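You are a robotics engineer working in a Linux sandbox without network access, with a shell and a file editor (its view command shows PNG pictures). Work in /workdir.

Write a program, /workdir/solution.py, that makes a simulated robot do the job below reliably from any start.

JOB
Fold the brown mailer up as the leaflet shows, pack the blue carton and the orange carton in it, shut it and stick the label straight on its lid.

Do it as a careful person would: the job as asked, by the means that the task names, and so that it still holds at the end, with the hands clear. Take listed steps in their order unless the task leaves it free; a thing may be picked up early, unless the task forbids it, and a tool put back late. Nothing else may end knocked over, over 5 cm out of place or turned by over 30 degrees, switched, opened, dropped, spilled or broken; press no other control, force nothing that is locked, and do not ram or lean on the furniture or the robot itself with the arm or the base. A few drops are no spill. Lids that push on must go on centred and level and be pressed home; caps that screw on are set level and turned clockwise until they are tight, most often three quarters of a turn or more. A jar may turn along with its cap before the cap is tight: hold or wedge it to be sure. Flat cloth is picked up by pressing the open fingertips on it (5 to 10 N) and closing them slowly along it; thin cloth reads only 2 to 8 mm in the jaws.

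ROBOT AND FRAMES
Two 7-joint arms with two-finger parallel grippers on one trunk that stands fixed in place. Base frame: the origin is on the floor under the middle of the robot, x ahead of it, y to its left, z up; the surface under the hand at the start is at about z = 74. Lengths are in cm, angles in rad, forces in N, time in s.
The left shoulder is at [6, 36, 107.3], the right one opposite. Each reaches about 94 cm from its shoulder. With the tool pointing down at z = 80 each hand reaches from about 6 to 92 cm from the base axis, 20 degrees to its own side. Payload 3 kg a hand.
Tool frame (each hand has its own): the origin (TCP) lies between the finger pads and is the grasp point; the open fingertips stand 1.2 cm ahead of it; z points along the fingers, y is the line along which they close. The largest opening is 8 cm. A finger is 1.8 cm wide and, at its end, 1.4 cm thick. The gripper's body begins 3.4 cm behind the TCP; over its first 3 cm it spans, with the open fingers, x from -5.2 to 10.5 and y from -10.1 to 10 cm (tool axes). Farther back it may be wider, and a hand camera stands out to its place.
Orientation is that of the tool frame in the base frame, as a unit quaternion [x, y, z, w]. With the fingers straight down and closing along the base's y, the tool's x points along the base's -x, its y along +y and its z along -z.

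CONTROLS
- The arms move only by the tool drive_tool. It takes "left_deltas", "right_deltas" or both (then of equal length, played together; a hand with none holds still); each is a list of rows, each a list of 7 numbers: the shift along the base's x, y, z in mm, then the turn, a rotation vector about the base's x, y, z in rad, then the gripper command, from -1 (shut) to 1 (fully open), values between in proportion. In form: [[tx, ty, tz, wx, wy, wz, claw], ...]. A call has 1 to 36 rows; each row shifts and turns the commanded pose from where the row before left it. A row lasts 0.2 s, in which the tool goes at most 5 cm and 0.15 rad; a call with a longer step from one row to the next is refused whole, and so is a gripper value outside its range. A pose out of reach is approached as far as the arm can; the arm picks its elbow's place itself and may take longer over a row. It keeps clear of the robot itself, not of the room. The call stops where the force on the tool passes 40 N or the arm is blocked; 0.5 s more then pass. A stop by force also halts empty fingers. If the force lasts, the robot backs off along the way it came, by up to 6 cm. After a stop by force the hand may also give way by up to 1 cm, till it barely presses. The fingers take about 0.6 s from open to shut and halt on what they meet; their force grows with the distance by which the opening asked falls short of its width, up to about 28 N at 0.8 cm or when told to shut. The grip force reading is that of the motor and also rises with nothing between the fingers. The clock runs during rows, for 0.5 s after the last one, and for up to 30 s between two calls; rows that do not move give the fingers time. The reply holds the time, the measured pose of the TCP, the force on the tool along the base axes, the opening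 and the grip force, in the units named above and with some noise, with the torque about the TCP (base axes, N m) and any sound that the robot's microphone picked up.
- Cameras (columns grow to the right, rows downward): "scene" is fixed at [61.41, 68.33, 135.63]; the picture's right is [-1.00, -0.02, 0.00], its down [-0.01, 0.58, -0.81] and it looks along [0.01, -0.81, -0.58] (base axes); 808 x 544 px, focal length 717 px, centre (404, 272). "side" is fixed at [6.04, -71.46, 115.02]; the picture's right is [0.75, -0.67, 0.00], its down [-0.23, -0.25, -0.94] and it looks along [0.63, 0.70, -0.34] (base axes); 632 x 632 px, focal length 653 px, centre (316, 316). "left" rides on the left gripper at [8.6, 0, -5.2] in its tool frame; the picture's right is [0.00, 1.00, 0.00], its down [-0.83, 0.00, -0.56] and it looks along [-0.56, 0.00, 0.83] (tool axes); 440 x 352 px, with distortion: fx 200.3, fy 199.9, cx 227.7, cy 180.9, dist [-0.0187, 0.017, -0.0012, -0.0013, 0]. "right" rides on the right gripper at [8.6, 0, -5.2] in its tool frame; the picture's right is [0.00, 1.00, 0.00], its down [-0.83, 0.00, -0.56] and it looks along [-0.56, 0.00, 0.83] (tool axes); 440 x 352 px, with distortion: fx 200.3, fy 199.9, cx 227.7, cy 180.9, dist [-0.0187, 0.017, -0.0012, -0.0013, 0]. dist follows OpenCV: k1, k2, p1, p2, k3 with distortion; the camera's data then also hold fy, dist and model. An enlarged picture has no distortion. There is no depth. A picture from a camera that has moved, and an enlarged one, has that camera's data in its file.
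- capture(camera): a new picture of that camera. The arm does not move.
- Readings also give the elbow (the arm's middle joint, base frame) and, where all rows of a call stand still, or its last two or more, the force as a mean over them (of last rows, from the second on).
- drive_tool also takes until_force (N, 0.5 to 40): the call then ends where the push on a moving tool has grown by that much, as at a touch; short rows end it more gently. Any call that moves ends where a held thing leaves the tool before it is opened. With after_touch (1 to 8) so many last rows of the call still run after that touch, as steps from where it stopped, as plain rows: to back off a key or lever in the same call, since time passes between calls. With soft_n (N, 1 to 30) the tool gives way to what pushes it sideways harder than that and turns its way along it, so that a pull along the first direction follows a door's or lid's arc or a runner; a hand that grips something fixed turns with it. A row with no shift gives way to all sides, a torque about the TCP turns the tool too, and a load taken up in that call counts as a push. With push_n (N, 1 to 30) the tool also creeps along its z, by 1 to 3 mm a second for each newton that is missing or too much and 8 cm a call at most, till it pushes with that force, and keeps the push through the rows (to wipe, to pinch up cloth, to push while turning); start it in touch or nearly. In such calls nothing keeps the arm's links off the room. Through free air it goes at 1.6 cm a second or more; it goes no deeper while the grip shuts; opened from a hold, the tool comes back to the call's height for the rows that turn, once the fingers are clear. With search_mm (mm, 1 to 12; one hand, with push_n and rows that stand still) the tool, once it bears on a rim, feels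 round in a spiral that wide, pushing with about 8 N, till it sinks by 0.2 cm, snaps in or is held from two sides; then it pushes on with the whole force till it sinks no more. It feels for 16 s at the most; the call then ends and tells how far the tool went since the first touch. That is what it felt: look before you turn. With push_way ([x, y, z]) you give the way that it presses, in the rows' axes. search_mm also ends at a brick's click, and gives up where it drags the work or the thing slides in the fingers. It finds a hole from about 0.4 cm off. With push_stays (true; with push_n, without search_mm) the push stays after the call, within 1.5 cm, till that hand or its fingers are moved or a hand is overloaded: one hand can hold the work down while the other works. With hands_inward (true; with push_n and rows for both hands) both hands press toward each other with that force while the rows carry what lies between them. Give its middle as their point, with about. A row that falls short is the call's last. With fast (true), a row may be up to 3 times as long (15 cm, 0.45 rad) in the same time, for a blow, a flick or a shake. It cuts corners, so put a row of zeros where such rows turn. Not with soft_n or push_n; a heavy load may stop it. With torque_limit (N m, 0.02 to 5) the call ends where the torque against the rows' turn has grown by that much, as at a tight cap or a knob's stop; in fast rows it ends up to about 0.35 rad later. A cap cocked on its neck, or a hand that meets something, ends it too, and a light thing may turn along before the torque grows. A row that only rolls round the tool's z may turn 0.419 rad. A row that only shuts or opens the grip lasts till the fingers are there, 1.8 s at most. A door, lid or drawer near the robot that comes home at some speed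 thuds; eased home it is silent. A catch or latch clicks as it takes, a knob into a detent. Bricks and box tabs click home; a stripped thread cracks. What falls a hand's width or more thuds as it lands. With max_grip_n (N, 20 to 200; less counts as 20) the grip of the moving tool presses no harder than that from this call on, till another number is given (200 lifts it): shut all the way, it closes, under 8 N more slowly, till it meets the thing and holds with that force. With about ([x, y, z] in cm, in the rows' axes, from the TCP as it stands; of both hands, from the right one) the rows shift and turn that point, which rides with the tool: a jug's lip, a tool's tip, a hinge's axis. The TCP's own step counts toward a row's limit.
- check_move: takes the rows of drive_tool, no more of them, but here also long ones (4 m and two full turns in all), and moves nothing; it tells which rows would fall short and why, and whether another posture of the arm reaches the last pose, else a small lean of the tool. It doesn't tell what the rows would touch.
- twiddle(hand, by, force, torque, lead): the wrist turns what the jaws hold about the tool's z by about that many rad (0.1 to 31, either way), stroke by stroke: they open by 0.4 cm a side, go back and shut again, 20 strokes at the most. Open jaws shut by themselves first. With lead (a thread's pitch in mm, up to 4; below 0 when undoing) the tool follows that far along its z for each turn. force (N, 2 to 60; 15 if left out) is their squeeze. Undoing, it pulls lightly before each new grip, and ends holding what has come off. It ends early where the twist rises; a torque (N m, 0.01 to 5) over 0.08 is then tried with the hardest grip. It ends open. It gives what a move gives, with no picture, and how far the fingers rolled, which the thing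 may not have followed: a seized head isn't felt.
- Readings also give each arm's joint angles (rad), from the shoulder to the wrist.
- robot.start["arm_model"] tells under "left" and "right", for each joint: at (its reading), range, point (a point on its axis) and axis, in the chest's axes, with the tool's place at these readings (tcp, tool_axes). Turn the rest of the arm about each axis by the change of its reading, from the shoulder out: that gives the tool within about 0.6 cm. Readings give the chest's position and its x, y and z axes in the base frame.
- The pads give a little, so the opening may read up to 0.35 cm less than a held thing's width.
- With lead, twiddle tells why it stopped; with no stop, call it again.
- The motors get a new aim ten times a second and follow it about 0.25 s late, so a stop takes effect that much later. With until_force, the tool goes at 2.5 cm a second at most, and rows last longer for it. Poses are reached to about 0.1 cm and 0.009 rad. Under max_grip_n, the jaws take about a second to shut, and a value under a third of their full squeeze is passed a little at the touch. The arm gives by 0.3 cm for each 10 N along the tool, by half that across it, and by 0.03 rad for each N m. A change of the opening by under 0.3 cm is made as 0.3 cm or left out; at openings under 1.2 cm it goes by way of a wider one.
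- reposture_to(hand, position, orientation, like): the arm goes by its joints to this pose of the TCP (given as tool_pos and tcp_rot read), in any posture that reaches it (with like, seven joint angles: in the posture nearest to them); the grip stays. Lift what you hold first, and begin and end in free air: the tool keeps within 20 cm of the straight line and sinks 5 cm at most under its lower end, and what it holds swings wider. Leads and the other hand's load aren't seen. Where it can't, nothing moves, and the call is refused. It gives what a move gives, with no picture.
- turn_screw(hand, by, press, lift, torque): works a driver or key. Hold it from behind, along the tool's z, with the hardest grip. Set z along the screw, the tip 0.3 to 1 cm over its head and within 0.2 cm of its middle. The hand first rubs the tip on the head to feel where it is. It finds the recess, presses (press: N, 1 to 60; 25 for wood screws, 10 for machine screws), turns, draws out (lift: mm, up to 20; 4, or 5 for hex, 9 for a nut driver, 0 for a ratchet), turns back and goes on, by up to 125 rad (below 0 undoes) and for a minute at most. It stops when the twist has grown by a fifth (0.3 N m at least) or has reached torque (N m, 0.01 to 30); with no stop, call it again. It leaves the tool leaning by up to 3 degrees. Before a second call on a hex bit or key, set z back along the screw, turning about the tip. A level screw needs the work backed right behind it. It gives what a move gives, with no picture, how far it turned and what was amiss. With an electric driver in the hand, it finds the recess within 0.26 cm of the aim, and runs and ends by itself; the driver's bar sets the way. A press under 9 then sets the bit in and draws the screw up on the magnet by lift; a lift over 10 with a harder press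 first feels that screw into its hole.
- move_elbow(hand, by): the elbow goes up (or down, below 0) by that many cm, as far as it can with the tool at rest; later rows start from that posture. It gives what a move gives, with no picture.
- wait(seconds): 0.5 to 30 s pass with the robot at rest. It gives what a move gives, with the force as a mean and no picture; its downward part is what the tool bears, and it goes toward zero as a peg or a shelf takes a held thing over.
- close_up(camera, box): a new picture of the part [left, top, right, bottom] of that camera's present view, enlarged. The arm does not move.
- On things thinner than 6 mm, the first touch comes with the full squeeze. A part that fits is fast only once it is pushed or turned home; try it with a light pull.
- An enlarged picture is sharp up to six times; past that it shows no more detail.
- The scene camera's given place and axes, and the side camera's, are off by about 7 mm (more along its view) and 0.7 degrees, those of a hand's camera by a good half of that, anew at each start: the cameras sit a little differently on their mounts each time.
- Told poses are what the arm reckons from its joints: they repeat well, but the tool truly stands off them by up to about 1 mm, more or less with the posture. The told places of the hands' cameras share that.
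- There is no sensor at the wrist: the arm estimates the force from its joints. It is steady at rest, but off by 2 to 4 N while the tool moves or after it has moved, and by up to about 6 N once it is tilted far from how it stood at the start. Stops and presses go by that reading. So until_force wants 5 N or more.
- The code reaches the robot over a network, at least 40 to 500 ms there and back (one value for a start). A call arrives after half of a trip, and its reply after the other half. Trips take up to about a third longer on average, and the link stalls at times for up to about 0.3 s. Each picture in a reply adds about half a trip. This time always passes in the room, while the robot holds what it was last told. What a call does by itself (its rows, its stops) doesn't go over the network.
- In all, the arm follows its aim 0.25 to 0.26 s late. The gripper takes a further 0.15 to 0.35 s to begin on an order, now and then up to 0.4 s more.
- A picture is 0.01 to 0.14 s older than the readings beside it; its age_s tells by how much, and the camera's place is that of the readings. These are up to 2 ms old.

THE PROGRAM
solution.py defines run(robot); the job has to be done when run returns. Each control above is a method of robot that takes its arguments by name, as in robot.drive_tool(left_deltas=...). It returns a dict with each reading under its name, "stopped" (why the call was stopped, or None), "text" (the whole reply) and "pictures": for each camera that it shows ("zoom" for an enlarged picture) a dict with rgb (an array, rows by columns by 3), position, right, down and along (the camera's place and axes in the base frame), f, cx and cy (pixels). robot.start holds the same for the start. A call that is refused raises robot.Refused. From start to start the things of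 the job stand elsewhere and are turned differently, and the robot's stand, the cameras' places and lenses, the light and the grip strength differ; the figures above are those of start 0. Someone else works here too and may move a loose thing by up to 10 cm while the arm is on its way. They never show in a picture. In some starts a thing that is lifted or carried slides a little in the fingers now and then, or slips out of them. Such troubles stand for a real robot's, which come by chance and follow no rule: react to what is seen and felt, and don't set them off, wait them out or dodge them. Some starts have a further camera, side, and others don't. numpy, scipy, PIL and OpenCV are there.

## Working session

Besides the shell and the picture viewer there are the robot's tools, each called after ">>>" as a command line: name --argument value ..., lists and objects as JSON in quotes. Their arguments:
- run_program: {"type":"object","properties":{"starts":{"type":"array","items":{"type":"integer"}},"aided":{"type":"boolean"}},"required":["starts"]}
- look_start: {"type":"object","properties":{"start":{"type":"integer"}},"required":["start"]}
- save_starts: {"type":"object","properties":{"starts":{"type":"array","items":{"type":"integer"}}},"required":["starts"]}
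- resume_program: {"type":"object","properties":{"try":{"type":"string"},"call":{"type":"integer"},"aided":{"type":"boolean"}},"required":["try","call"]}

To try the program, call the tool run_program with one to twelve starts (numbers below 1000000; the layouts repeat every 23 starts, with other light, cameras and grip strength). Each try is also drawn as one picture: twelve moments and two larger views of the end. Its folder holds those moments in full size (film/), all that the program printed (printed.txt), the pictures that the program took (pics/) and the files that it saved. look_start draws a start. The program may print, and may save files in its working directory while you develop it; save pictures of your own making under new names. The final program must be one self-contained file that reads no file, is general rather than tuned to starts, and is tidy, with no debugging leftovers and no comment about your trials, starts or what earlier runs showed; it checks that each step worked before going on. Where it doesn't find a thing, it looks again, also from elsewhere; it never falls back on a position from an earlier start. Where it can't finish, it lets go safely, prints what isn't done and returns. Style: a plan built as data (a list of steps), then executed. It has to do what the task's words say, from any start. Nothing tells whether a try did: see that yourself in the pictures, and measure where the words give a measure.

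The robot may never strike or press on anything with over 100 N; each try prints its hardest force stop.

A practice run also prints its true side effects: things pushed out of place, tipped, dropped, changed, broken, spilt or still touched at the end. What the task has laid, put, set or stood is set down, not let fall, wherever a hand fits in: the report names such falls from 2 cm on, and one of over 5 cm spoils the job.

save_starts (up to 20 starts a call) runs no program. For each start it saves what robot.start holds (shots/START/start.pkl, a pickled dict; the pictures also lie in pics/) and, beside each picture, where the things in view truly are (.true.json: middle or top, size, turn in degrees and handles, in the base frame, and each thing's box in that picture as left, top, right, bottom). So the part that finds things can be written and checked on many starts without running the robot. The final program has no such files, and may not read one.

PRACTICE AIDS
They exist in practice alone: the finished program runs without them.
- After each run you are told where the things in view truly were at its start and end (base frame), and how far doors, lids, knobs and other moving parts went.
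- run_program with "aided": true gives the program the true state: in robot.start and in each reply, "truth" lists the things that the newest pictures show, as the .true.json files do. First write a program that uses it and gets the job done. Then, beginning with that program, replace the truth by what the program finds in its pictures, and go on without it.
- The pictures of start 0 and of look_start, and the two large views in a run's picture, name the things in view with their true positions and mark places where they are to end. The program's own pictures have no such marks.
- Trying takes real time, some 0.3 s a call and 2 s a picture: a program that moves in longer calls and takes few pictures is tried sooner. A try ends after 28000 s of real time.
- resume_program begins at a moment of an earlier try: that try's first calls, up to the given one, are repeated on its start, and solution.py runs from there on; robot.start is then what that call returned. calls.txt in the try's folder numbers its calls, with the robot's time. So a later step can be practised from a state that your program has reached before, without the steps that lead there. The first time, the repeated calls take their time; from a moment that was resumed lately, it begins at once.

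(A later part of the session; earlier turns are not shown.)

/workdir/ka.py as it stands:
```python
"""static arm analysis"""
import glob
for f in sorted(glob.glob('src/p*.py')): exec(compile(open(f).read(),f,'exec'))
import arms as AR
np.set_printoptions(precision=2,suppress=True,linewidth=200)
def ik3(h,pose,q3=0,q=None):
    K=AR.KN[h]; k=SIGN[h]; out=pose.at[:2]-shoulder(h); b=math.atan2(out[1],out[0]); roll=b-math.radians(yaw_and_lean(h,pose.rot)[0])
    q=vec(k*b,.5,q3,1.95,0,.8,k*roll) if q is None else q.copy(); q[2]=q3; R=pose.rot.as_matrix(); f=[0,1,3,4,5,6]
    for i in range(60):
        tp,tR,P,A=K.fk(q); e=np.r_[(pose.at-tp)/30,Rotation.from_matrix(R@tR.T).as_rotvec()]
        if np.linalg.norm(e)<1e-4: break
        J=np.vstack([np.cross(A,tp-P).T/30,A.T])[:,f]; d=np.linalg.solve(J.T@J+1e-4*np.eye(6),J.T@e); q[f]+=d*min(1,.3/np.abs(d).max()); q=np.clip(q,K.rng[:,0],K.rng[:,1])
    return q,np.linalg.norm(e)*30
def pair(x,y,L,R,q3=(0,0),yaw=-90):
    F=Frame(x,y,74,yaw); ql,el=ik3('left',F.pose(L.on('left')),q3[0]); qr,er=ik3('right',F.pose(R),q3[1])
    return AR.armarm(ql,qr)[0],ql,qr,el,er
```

```bash
cd /workdir; cat src/p8.py
```

```text
# ---------------------------------------------------------------- the job

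TABLE_HEIGHT = 74.0
HOME_X = 63.0
CARTON_SLOTS = {"blue": -4.0, "orange": 2.5}
LABEL_X = 3.0
TUCKING = ((46, 87), (50, 90), (54, 98), (58, 107), (62, 114), (65, 114), (68, 108), (72, 102))


class Job:
    """What is known of the things on the table, and the actions that fold and pack the mailer."""

    def __init__(self, robot):
        self.robot, self.arms = robot, Arms(robot)
        self.mounts, self.views, self.survey_views = {}, [], []
        self.box = self.site = self.bench = self.label = None
        self.cartons = {}
        self.table = self.edge = self.obstacles = self.keep_out = None
        self.surveys, self.parked, self.latched = 0, set(), set()

    # ------------------------------------------------ moving in the mailer's frame

    def move(self, hand, way, other_way=None, **options):
        """Move one hand, or both, through right-hand poses of the mailer's frame."""
        frame, ways = Frame(**self.box), {hand: way, OTHER[hand]: other_way}
        self.arms.move({hand: [frame.pose(pose.on(hand)) for pose in way]
                        for hand, way in ways.items() if way}, **options)

    def here(self, hand):
        return Frame(**self.box).local_pose(self.arms.aim[hand]).on(hand)

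    def go_home(self):
        """Both hands go up, out and to where their cameras see the mailer."""
        middle = Frame(**self.box).point(SPIN_CENTRE)[1] if self.box else 0
        frame, ways = Frame(HOME_X, np.clip(middle, -26, 10), TABLE_HEIGHT, FACING), {}
        for hand in HANDS:
            now = frame.local_pose(self.arms.aim[hand]).on(hand)
            raised = now.level(max(now.at[2], 14))
            ways[hand] = [frame.pose(pose.on(hand))
                          for pose in (raised, raised.shifted(x=max(20 - raised.at[0], 0)), HOME)]
        try:
            self.arms.move(ways, dwell=0.2)
        except Trouble:
            self.let_go()
            for hand in HANDS:
                self.arms.reposture(hand, ways[hand][-1])
            self.arms.move({hand: way[-1:] for hand, way in ways.items()}, dwell=0.2)
        for hand in HANDS:
            self.arms.settle(hand)
            self.arms.square_elbow(hand)

    def let_go(self):
        """Open fingers that hold something, and draw each low hand back along its fingers."""
        for hand in HANDS:
            self.arms.settle(hand)
            now = self.arms.pose(hand)
            if now.at[2] < TABLE_HEIGHT + 18:
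                gap = min(now.gap + 1.5, 8) if now.gap > 0.15 else 0
                with suppress(Trouble):
                    self.arms.move({hand: [now.opened(gap)]}, dwell=0.6)
                    self.arms.move({hand: [Pose(now.at - 8 * now.rot.apply(Z), now.rot, gap)]}, 8)
                self.arms.settle(hand)

    def hold_down(self, hand, pose, force=16):
        self.confirm(hand)
        self.land(hand, pose, force)

    def land(self, hand, pose, force):
        """Land the open fingertips on the card and keep it pressed to the table."""
        self.move(hand, [pose.shifted(z=0.6)], speed=8)
        self.arms.feel(hand, Frame(**self.box).pose(pose.shifted(z=-0.6).on(hand)))
        self.arms.press(hand, force, 1)

    def take_wall(self, hand, grip, other_way=None):
        """Come from above and in front, and shut the fingers on the front wall."""
        before = grip.shifted(y=-2).opened(6)
        self.move(hand, [before.shifted(x=8, z=12), before.shifted(z=7)], other_way)
        self.confirm(hand)
        self.move(hand, [before, grip.opened(2)], speed=10)
        self.move(hand, [grip], dwell=0.2)
        if not 0.08 < self.arms.pose(hand).gap < 0.7:
            raise Trouble("the front wall is not between the fingers")

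    def leave_wall(self, hand):
        grip = self.here(hand).opened(2)
        self.move(hand, [grip], dwell=0.4)
        self.move(hand, [grip.shifted(y=-0.3, z=3.2), grip.shifted(y=-2, z=7)], speed=12)

    # ------------------------------------------------ looking

    def capture(self, camera):
        self.arms.call(self.robot.capture, camera=camera)
        return View(camera, self.arms.reading["pictures"][camera], self.mounts.get(camera, np.zeros(6)))

    def survey(self):
        """Look over the table from several places, each time from new ones, and find the things."""
        views = [self.capture("scene")]
        sway = (0, 8, -8)[self.surveys % 3]
        self.surveys += 1
        for x, y, z, yaw, lean in ((48, 26, 35, 0, 0), (60, 28, 33, 45, 0), (63, 21, 32, 100, 12)):
            self.arms.move({hand: [Pose(vec(x + sway / 2, sway - 5 - s * y, TABLE_HEIGHT + z),
                                        attitude(s * yaw, 0, s * lean), 8)] for hand, s in SIGN.items()},
                           dwell=0.2)
            views += [self.capture(hand) for hand in HANDS]
        self.survey_views = views
        self.box = self.calibrate(find_blank(views, TABLE_HEIGHT))
        self.table, self.edge = find_table(views, TABLE_HEIGHT)
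        around = self.table & (room_left(footprint(mailer_solids(self.box))) > 1.5)
        self.cartons = {colour: find_carton(views, colour, TABLE_HEIGHT, around) for colour in CARTON_SLOTS}
        self.label = find_label(views, TABLE_HEIGHT, around)
        cartons = footprint([block(*CARTON)(carton)[0] for carton in self.cartons.values()])
        hidden = around & (from_above(views, "table", TABLE_HEIGHT) == 0) & (room_left(cartons) > 2.5)
        self.obstacles = (ndimage.binary_opening(hidden, iterations=2)
                          | footprint(block(*LABEL, 0)(self.label) + feeder_top(self.label)))
        self.site, self.bench, self.keep_out = choose_sites(self.box, self.edge, self.table, self.obstacles,
                                                            self.cartons)

    def calibrate(self, blank):
        """Fit the flat mailer, and with it the cameras' mounts, to the survey's pictures."""
        views, spread = self.survey_views, dict(x=2, y=2, yaw=4)
        for view in views:
            view.mount = np.zeros(6)
            spread.update({(view.camera, i): 0.4 if view.camera in HANDS else 0.8 for i in range(6)})
        fit, match = fit_outline(views, [view.mask("card") for view in views], mailer_solids, blank,
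                                 spread, (14, 10, 6, 4, 3, 2, 2))
        if match < 0.5:
            raise Trouble("the mailer's outline is not as expected")
        for view in views:
            view.mount = self.mounts[view.camera] = vec(*[fit[view.camera, i] for i in range(6)])
        return {name: fit[name] for name in blank}

    def look(self):
        self.go_home()
        self.views = [self.capture(hand) for hand in HANDS]

    def confirm(self, *hands):
        """Make sure, just before a touch, that the mailer is still where it was."""

    # ------------------------------------------------ cartons

    def pick(self, colour):
        """Take the carton, looking at it from close above until it is seen to stay; returns the grip."""
        room = room_left(self.obstacles)
        for _ in range(3):
            before = self.cartons[colour]
            above = Frame(**before).pose(carton_grip(before, room)).opened(8).shifted(z=10)
            self.arms.move({"right": [above.level(self.arms.aim["right"].at[2]), above]}, dwell=0.2)
            carton = find_carton([self.capture("right")], colour, self.box["z"], self.table)
            self.cartons[colour] = carton
            if math.hypot(carton["x"] - before["x"], carton["y"] - before["y"]) < 2:
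                break
        grip = carton_grip(carton, room)
        pose = Frame(**carton).pose(grip)
        wide, tight = pose.opened(min(grip.gap + 2.4, 8)), pose.opened(grip.gap - 0.8)
        self.arms.move({"right": [wide.shifted(z=1.8)]}, 12)
        if self.arms.feel("right", wide, 2.5):
            raise Trouble("a finger has landed on the carton")
        self.capture("right")
        self.arms.move({"right": [tight]}, dwell=0.4)
        self.arms.move({"right": [tight.shifted(z=2)]}, 10)
        self.check_carton_held()
        return grip

    def check_carton_held(self):
        if self.arms.pose("right").gap < self.arms.aim["right"].gap + 0.3:
            raise Trouble("the carton is not in the fingers")

    def set_down(self, pose):
        self.check_carton_held()
        self.arms.move({"right": [pose.shifted(z=1.2)]}, 8)
        self.arms.feel("right", pose.shifted(z=-0.8))
        landed = self.arms.aim["right"].opened(min(pose.gap + 1.5, 8))
        self.arms.move({"right": [landed]}, dwell=0.4)
        self.arms.move({"right": [landed.shifted(z=2.5)]}, 10)

    def out_of_the_way(self, colour):
        return colour in self.parked or lies_clear(self.cartons[colour], self.keep_out)

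    def park(self, colour, grip=None):
        """Put the carton on the nearest free spot that the work does not need."""
        grip, room = grip or self.pick(colour), room_left(self.obstacles)
        held = self.arms.aim["right"].shifted(z=1.5)
        place, _ = parking_place(colour, self.cartons, self.keep_out, self.table, room)
        goals = [Frame(**dict(place, yaw=place["yaw"] + turn)).pose(grip).opened(held.gap) for turn in (0, 180)]
        goal = max(goals, key=lambda goal: min(comfort("right", goal, room), 1) - (goal.rot * held.rot.inv()).magnitude() / 9)
        self.arms.move({"right": [held, goal.shifted(z=3.5)]})
        self.check_carton_held()
        self.cartons[colour] = place
        self.set_down(goal)
        self.parked.add(colour)

    def is_packed(self, colour):
        return False

    def pack(self, colour):
        """Lower the carton in where the fingers have room, and push it on to its place."""
        slot, grip = CARTON_SLOTS[colour], self.pick(colour)
        if grip.at[2] < 2 or grip.gap > CARTON[0]:
            self.park(colour, grip)
            raise Trouble("the carton had to be brought nearer first")
        goal = Pose(vec(np.clip(slot, -2.5, 2.5), -0.2, 2 + CARD), stance(), grip.gap - 0.8)
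        self.move("right", [self.here("right").level(4), goal._replace(at=vec(22, -3, 5))])
        self.check_carton_held()
        self.move("right", [goal._replace(at=vec(18, -2, 8.7)), goal.shifted(y=-1.2).level(8.7), goal.level(7)])
        self.set_down(Frame(**self.box).pose(goal))
        if slot < goal.at[0]:
            pusher = goal.opened(0).shifted(x=4.3, z=0.2)
            self.move("right", [pusher.shifted(z=2.5), pusher, pusher.shifted(x=slot + 3.65 - pusher.at[0]),
                                pusher.shifted(x=-1.5)], speed=8)
        self.move("right", [self.here("right").level(8), goal.shifted(y=-2).level(14).opened(8)])

    # ------------------------------------------------ the folds

    def is_at(self, place, along, across, turned):
        return (abs(self.box["x"] - place["x"]) < along and abs(self.box["y"] - place["y"]) < across
                and abs(wrap(self.box["yaw"] - place["yaw"])) < turned)

    def slide(self):
        """Cage the flat mailer between two fingertips and slide it toward the table's edge."""
        cage, route = choose_slide(self.box, self.site, room_left(self.obstacles))

        def poses(states, slack):
            holds = {hand: in_nook(states, *hold, slack) for hand, hold in cage.items()}
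            return {hand: [hold._replace(at=at) for at in hold.at] for hand, hold in holds.items()}

        self.arms.move({hand: [pose.shifted(z=17), pose.shifted(z=9)] for hand, (pose,) in poses(route[:1], 0.9).items()})
        self.confirm(*cage)
        landing = poses([self.box], 0.9)
        self.arms.move({hand: [pose.shifted(z=1)] for hand, (pose,) in landing.items()}, 12)
        self.arms.move(landing, 2, until_force=8)
        self.arms.move({hand: way + poses(route[-1:], 0.7)[hand] for hand, way in poses(route, 0.2).items()}, 9)
        self.box.update(route[-1])

    def fold_front(self):
        """Fold the overhanging front wall well past upright, so that it springs back to upright."""
        hand = "right" if self.box["y"] > 0 else "left"
        rest, start = on_card(1.5, 1.5, stance(180, back=26)), ramp(self.box.get("front", 0) - 12)
        self.move(hand, [start.shifted(10, -6, 16), start.shifted(0, -6, 10)],
                  [rest.shifted(10, 0, 14), rest.shifted(z=5)])
        self.hold_down(OTHER[hand], rest, 20)
        self.move(hand, [start.shifted(y=-4), start], speed=15)
        self.move(hand, [ramp(fold) for fold in steps(self.box.get("front", 0), 140, 10)], speed=8)
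        self.box["front"] = 85
        self.arms.press(hand, 24, 7)
        self.arms.ease_off(hand, 1.5)
        self.move(hand, [self.here(hand).shifted(0, -1.5, 1.5), ramp(80).shifted(0, -3, 6)], speed=12)
        self.arms.ease_off(OTHER[hand])

    def raise_back(self):
        """Tilt the mailer by its front wall, get a finger under the lid, and raise the back wall."""
        grip, start = wall_grip(3, self.box["front"]), under_wing(26)
        self.take_wall("left", grip, [Pose(vec(25, 14, 16), stance(), 0), start.shifted(7, 0, 4)])
        self.move("left", [grip.turned(about(Y, tilt), 20 * X) for tilt in (6, 12, 17)],
                  [start.shifted(x=6)], speed=8, dwell=0.4)
        self.move("right", [start], speed=8)
        resting = grip.turned(about(X, 13), vec(0, -FLOOR_EDGE, -0.2))
        self.move("left", [resting], speed=5, dwell=0.2)
        self.move("left", [resting.opened(3)], dwell=0.4)
        self.move("left", [resting.opened(3).shifted(y=-1.5).level(10), ON_FLOOR.shifted(z=9)], speed=15)
        self.move("left", [ON_FLOOR.shifted(z=2.2)], speed=10)
        self.arms.feel("left", Frame(**self.box).pose(ON_FLOOR.shifted(z=-0.6).on("left")))
        self.arms.press("left", 16, 1.4)
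        self.box["back"] = 42
        self.move("right", [under_wing(fold) for fold in steps(26, 92, 9)], speed=10, dwell=2)
        self.move("right", [under_wing(fold) for fold in steps(92, 38, 10)] + [under_wing(34).shifted(x=8)], speed=12)
        self.arms.ease_off("left")

    def fold_back(self):
        """Bend the back wall over by the lid, then press on the wall itself to set its crease."""
        fold = self.box["back"]
        start = behind_wing(max(fold + self.box.get("lid", 0) / 2 - 12, 28))
        self.move("left", [ON_FLAP.shifted(z=10), ON_FLAP.shifted(z=5)],
                  [Pose(vec(26, 12, 18), stance(), 8), start.shifted(9, 0, 2)] if fold < 62 else None)
        self.hold_down("left", ON_FLAP)
        self.box["back"] = 86
        if fold < 62:
            self.move("right", [start.shifted(x=5), start, *map(behind_wing, steps(fold, 136, 9))], speed=10, dwell=2)
            self.move("right", [*map(behind_wing, steps(136, 58, 9)), behind_wing(56).shifted(9, 0, 2),
                                Pose(vec(26, 14, 16), stance(60), 0)], speed=14)
        start = over_back_wall(58)
        self.move("right", [start.shifted(24, 3, 8), start.shifted(15, 2, 1), start])
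        self.move("right", [over_back_wall(angle) for angle in steps(58, 140, 10)], speed=8)
        self.arms.press("right", 24, 7)
        self.arms.ease_off("right", 1.5)
        self.move("right", [*map(over_back_wall, steps(120, 66, 14)), over_back_wall(66).shifted(22, 2, 4)], speed=12)
        self.arms.ease_off("left")

    def carry(self, place):
        """Draw the mailer along by its front wall."""
        grip = wall_grip(3, self.box["front"])
        self.take_wall("right", grip)
        self.move("right", [grip.shifted(z=0.3)], speed=5)
        self.box.update(place)
        self.move("right", [grip.shifted(z=0.3), grip], speed=10, spin=20)
        self.leave_wall("right")

    def fold_ears(self, hand):
        """Sweep this side's ears inward, well past square, while the other hand holds its flap."""
        walls = {end: np.clip(self.box[name], 78, 88) for end, name in ((1, "back"), (-1, "front"))}
        start = on_ear(1, -30, walls[1])
        self.move(hand, [Pose(vec(24, 6, 18), stance(30, 15), 8), start.shifted(5, 0, 9)],
                  [ON_FLAP.shifted(z=10), ON_FLAP.shifted(z=5)])
        self.hold_down(OTHER[hand], ON_FLAP)
        self.box.update({f"{hand} back ear": 86, f"{hand} front ear": 86})
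        self.move(hand, [start.shifted(x=5), start.shifted(x=2.5), start], speed=12)
        self.move(hand, [on_ear(1, fold, walls[1]) for fold in steps(0, 150, 13)], speed=6, dwell=5)
        rest, start = on_ear(1, 78, walls[1]), on_ear(-1, -28, walls[-1])
        self.move(hand, [on_ear(1, fold, walls[1]) for fold in steps(150, 78, 18)]
                  + [rest.shifted(0, -0.5, 2), rest.shifted(1, -1.5, 7)], speed=12)
        self.move(hand, [start.shifted(0, -1, 8), start.shifted(y=-1), start])
        self.move(hand, [on_ear(-1, fold, walls[-1]) for fold in steps(-28, 145, 12)], speed=7, dwell=5)
        self.move(hand, [on_ear(-1, fold, walls[-1]) for fold in steps(145, 70, 18)]
                  + [on_ear(-1, 70, walls[-1]).shifted(z=8)], speed=12)
        self.arms.ease_off(OTHER[hand])

    def side_turn(self, hand):
        """How far the side flap's three creases are folded in all."""
        return sum(self.box.get(f"{hand} {name}", 0) for name in ("outer", "top", "inner"))

    def side_is_locked(self, hand):
        return hand in self.latched and self.side_turn(hand) > 240

    def fold_side(self, hand):
        """Fold the side flap over the ears, roll its inner wall down and lock it."""
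        turn = self.side_turn(hand)
        self.take_wall(OTHER[hand], SIDE_GRIP)
        if turn < 240:
            self.latched.discard(hand)
            if self.side_is_locked(OTHER[hand]) or self.box.get("lid", 0) > 2:
                self.nudge_lid(hand, -1, 38)
            else:
                self.nudge_lid(hand, 1, 20)
        if turn < 100:
            self.hook_flap(hand)
        self.box.update({f"{hand} {name}": 90 for name in ("outer", "top", "inner")})
        if turn < 240:
            start = flap_roll(80)
            self.move(hand, [start.shifted(4, 0, 4), start.shifted(4, 0, -1.2), start.shifted(-2, 0, -0.5),
                             *map(flap_roll, steps(115, 150, 12))], speed=12)
            self.move(hand, [flap_roll(turn) for turn in steps(150, 240, 7)], speed=5)
        else:
            self.move(hand, [astride_side(8.3, 0, 4).level(12), astride_side(8.3, 0, 4)], speed=12)
        self.lock_side(hand)

    def nudge_lid(self, hand, way, lean):
        """Push the lid forward, which rights the back wall, or backward, out of a flap's way."""
        start = lid_nudge(way, -28)
        self.move(hand, [start.shifted(10, 0, 4), start.shifted(8, 0, 2), start])
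        self.move(hand, [lid_nudge(way, angle) for angle in steps(-28, lean, 12)], speed=8, dwell=2)
        self.move(hand, [lid_nudge(way, angle) for angle in steps(lean, -15, 18)]
                  + [lid_nudge(way, -15).shifted(10, 0, 2)], speed=14)

    def hook_flap(self, hand):
        """Tilt the mailer to get a finger under the side flap, and bend the flap over the ears."""
        first = self.box.get(f"{hand} outer", 0) + (self.side_turn(hand) - self.box.get(f"{hand} outer", 0)) / 2
        tilt, pivot = max(14 - first, 0), 9 if self.side_is_locked(OTHER[hand]) else 20

        def finger(turn, angle):
            return flap_hook(turn).turned(about(Y, -angle), -pivot * X)

        def holder(angle):
            return SIDE_GRIP.turned(about(Y, angle), pivot * X)

        start = finger(first, tilt)
        self.move(hand, [start.shifted(4, 0, 7), start.shifted(4, 0, 2)])
        self.move(hand, [start.shifted(4, 0, -0.5)], [holder(angle) for angle in steps(0, tilt, 5)], speed=8, dwell=0.4)
        self.move(hand, [start.shifted(z=-0.5), start], speed=8)
        shares = steps(0, 1, 0.15)[1:]
        self.move(hand, [finger(first + 55 * share, tilt * (1 - share)) for share in shares],
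                  [holder(tilt * (1 - share)) for share in shares], speed=6)
        self.move(hand, [flap_hook(turn) for turn in steps(first + 55, 190, 11)], speed=7, dwell=2)
        self.move(hand, [*map(flap_hook, steps(190, 100, 18)), flap_hook(100).shifted(2, 0, 3.5)], speed=12)

    def lock_side(self, hand):
        """Press the doubled wall's tabs home; if they do not click, again with the back wall righted."""
        holder, clicks = OTHER[hand], self.arms.clicks
        self.press_side(hand)
        if self.arms.clicks == clicks:
            self.leave_wall(holder)
            start = lid_nudge(1, -28)
            self.move(holder, [start.shifted(9, -8, 4), start.shifted(8, 0, 2), start])
            self.move(holder, [lid_nudge(1, angle) for angle in steps(-28, 14, 12)], speed=6)
            self.press_side(hand)
            self.move(holder, [lid_nudge(1, -15), lid_nudge(1, -15).shifted(10, 0, 2)], speed=12)
        if self.arms.clicks > clicks:
            self.latched.add(hand)
        self.move(hand, [self.here(hand).opened(7)], dwell=0.6)
        self.move(hand, [astride_side(8.5, 0, 7).level(10)], speed=12)
        if self.here(holder).at[2] < 6:
            self.leave_wall(holder)

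    def press_side(self, hand):
        """Squeeze the doubled wall while rocking it, then press it down with the palm."""
        self.move(hand, [astride_side(8.05, -2, 2.3)], speed=3, dwell=0.2)
        self.move(hand, [astride_side(8.2, 3, 1.2), astride_side(8.4, 7, 0.5), astride_side(8.5, 12, 0.3),
                         astride_side(8.5, 0, 0.3)], speed=1, spin=9)
        self.move(hand, [astride_side(8.5, 0, 0.7)], dwell=0.4)
        self.arms.press(hand, 28, 2.4)
        self.arms.ease_off(hand, 0.7)

    def fold_wing(self, hand):
        """Sweep the wing forward and squeeze it against the lid."""
        start = on_wing(-25)
        self.take_wall(OTHER[hand], wall_grip(3).shifted(z=-0.45),
                       [Pose(vec(27, 6, 22), stance(0, 20), 7), start.shifted(8, 0, 6)])
        self.box[f"{hand} wing"] = 85
        self.move(hand, [start.shifted(x=4), start], speed=12)
        self.move(hand, [on_wing(fold) for fold in steps(0, 135, 15)], speed=8)
        self.move(hand, [wing_squeeze(3.6), wing_squeeze(1.9)], speed=5, dwell=1.6)
        self.move(hand, [on_wing(130), on_wing(100), on_wing(70), on_wing(70).shifted(x=3)], speed=10)
        self.move(hand, [self.here(hand).shifted(x=10)], speed=15)
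        self.leave_wall(OTHER[hand])

    def kink_tuck(self):
        """Take the tuck flap deep between the fingers and bend it forward."""
        fold = self.box.get("tuck", 0)
        start = tuck_grip(self.box.get("lid", 0), fold)
        self.move("left", [start.opened(8).shifted(x=10, z=7), start.opened(8).shifted(z=7)])
        self.confirm("left")
        self.box.update(lid=0, tuck=25)
        self.move("left", [start.opened(8)], speed=8)
        self.move("left", [start], dwell=0.2)
        self.move("left", [tuck_grip(-2, angle).shifted(z=-0.3) for angle in steps(fold, 52, 9)],
                  speed=4, spin=20, dwell=2)
        self.move("left", [tuck_grip(-2, 40), tuck_grip(-2, 28)], speed=6)
        self.move("left", [tuck_grip(-2, 28).opened(8)], dwell=0.6)
        self.move("left", [tuck_grip(-2, 28).opened(8).shifted(y=-1.5, z=7)], speed=12)

    def fold_tuck(self):
        """Fold the kinked tuck flap down with the palm."""
        fold = self.box["tuck"]
        start = on_tuck_edge(self.box.get("lid", 0), fold).shifted(z=0.6)
        self.move("left", [start.shifted(x=10, z=6), start.shifted(z=6)])
        self.confirm("left")
        self.box.update(lid=2, tuck=48)
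        self.move("left", [start], speed=8)
        self.move("left", [on_tuck_edge(4, angle) for angle in steps(fold + 10, 90, 9)], speed=3, dwell=1.6)
        self.move("left", [*(on_tuck_edge(4, angle) for angle in (75, 60, 45)), on_tuck_edge(4, 45).shifted(z=7)],
                  speed=10)

    def shut_lid(self):
        """Steer the tuck flap in behind the front wall, against a backstop, and press the lid home."""
        lid, fold = self.box["lid"], self.box["tuck"] - 3
        marks = [(lid + 12 * share ** 1.5, fold + (84 - fold) * share) for share in steps(0, 1, 0.34)]
        marks += [(angle, 85) for angle in range(18, 43, 6) if angle > lid + 14]
        way = [steer(*mark, np.interp(mark[0], [0, 30], [10, 20])) for mark in marks]
        self.move("left", [way[0].shifted(8, 0.5, 5), way[0].shifted(0, 0.5, 4.2)],
                  [Pose(vec(26, 10, 18), stance(0, 20), 0), BACKSTOP.shifted(8, 3, 3), BACKSTOP.shifted(1, 2, 0)])
        self.confirm("left")
        self.box.update(lid=90, tuck=90)
        self.move("left", way, [BACKSTOP.shifted(1, 2, 0)] * min(len(way) - 1, 4) + [BACKSTOP], speed=6)
        self.move("left", [steer(angle, tuck) for angle, tuck in TUCKING if angle > marks[-1][0]], speed=3.5)
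        self.move("left", [lid_push(lid) for lid in (72, 76, 80, 85, 89)], speed=5)
        self.move("left", [lid_push(89).level(12)], [BACKSTOP.shifted(1, 2, 0), BACKSTOP.shifted(10, 3, 6)], speed=10)
        thumb = Pose(vec(-1, -3.5, 6.65), stance(90), 0)
        self.move("left", [thumb.level(10), thumb], speed=6, dwell=2)

    # ------------------------------------------------ the label

    def label_is_on(self):
        return False

    def take_label(self):
        """Pinch the label's overhanging end and peel it off its feeder."""
        def pinch(y, z, gap):
            rot = about(X, 33) * stance(-90)
            return Frame(**self.label).pose(Pose(vec(0, y, z) + gap / 2 * about(X, 33).apply(Y), rot, gap))

        above = Frame(**self.label).pose(Pose(vec(-2, -3, 14), about(X, 14) * stance(-90), 8))
        self.arms.move({"left": [above]}, dwell=0.2)
        view = self.capture("left")
        self.label = find_label([view], self.box["z"], self.table)
        self.label, _ = fit_label([view], block(*LABEL, 0), self.label, dict(x=1, y=1, yaw=6))
        self.arms.move({"left": [pinch(-8, 8, 2.8), pinch(-8, 0.1, 2.8)]})
        self.arms.move({"left": [pinch(-3.9, 0.1, 2.8)]}, 5)
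        self.arms.move({"left": [pinch(-3.5, 0.8, 1.6)]}, 2, dwell=0.4)
        self.arms.move({"left": [pinch(-3.3, 1.4, 0)]}, 2, dwell=0.4)
        self.arms.move({"left": [pinch(-3.5, 2.5, 0), pinch(-4, 4.5, 0), pinch(-5, 7.5, 0), pinch(-6, 10.5, 0)]}, 3)
        self.arms.move({"left": [above.opened(0)]}, dwell=0.4)
        self.capture("left")

    def stick_label(self):
        """Lay the label from its free end, hold it down, let go and press it on."""
        self.take_label()
        laid = label_laying(1, -LABEL_X, 7.7)
        start = label_laying(0, -LABEL_X, 7.7)
        self.move("left", [Pose(vec(0, -3, 21), stance(90), 0), start.shifted(z=6)],
                  [dab(LABEL_X, 2.5).shifted(16, 6, 10)])
        self.confirm("left", "right")
        self.move("left", [start.shifted(z=1)], speed=8)
        self.move("left", [start, laid], speed=3)
        hold = dab(LABEL_X, 2.3)
        self.move("right", [hold.shifted(6, 3, 4), hold.shifted(z=1)])
        self.move("right", [hold.shifted(z=-0.25)], speed=2, dwell=0.6)
        opened = laid.shifted(0, 0.55, 0.45).opened(1.4)
        self.move("left", [opened], speed=2, dwell=0.6)
        self.move("left", [opened.shifted(y=-3.5)], speed=2)
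        self.move("left", [opened.shifted(0, -8, 5), HOME.opened(0)], speed=15)
        for x, y in ((0, 0), (0, -2.6), (-1.4, -2.6), (1.4, -2.6), (1.4, 2.6), (-1.4, 2.6)):
            press = dab(LABEL_X + x, y)
            self.move("right", [self.here("right").shifted(z=1), press.shifted(z=0.7), press.shifted(z=-0.3)],
                      speed=5, dwell=0.4)
```

```bash
cd /workdir; cat t25.py; cat t17.py | head -40; cat lay.py | head -50
```

```text
"""cage planner on perturbed layouts"""
from dry import *
import ka
rng=np.random.default_rng(int(sys.argv[1]))
for n in range(23):
    r=Fake(n); j=r.job=Dry(r); j.n=n; j.force=None; j.survey(); room=room_left(j.obstacles); b0=dict(j.box); out=[]
    for t in range(4):
        for _ in range(50):
            d=rng.uniform(-7,7,2)*(t>0); b=dict(b0,x=b0['x']+d[0],y=b0['y']+d[1],yaw=b0['yaw']+rng.uniform(-20,20)*(t>0))
            if t==0 or(room[footprint(mailer_solids(b))].min()>1 and b['x']>j.edge+10): break
        j.box=b; seq=''; cl=9
        try:
            while not j.is_at(j.site,.9,2.5,4.5) and len(seq)<8:
                cage,route=choose_slide(j.box,j.site,room); seq+=str(len(cage)); j.box.update(route[-1])
                if t==0 and len(cage)==2:
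                    P={h:in_nook(route,*cage[h],.2) for h in HANDS}
                    cl=min(cl,*[AR.armarm(*[ka.ik3(h,P[h]._replace(at=P[h].at[i]))[0] for h in HANDS])[0][0] for i in (0,len(route)//2,-1)])
        except Trouble: seq+='X'
        out.append(seq+(f'({cl:.0f})' if t==0 else ''))
    print(n,*out,end=' | ')
from dry import *
for n in range(23):
    T=LAY[n]; lab=st(T['label']); ft=feeder_top(lab)[0][:4,:2]; m=st(T['brown mailer'])
    print(n,'edge',EDGE[n],ENDS[n],f"M({m['x']:.0f},{m['y']:.0f},{m['yaw']:.0f})",*[f"({c['x']:.0f},{c['y']:.0f})r{np.linalg.norm(vec(c['x'],c['y'])-shoulder('right')):.0f}" for c in (st(T[k+' carton']) for k in CARTON_SLOTS)],f"L({lab['x']:.0f},{lab['y']:.0f},{lab['yaw']:.0f})r{np.linalg.norm(vec(lab['x'],lab['y'])-shoulder('left')):.0f} feeder x>{ft[:,0].min():.0f} y>{ft[:,1].min():.0f}")
import json,glob,numpy as np,cv2
from ortho import *
ims=[]
for n in range(23):
    c=load(f'shots/{n}/pics/000_scene')
    im,ok=ortho(c,np.array([0,0,74.]),np.array([0,-1,0.]),np.array([1,0,0.]),(-60,60),(30,115),2.7)
    im[~ok]=0
    im=np.ascontiguousarray(im)
    for x in range(40,115,10): cv2.line(im,(0,int((115-x)*2.7)),(6,int((115-x)*2.7)),(255,255,0),1); cv2.putText(im,str(x),(7,int((115-x)*2.7)+3),0,.3,(255,255,0),1)
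    cv2.line(im,(162,0),(162,229),(255,0,0),1)
    cv2.putText(im,str(n),(290,15),0,.5,(255,0,255),2); ims.append(im)
ims+= [ims[0]*0]*2
M=np.vstack([np.hstack(ims[i:i+5]) for i in range(0,25,5)])
Image.fromarray(M).save('v/b.png')
```

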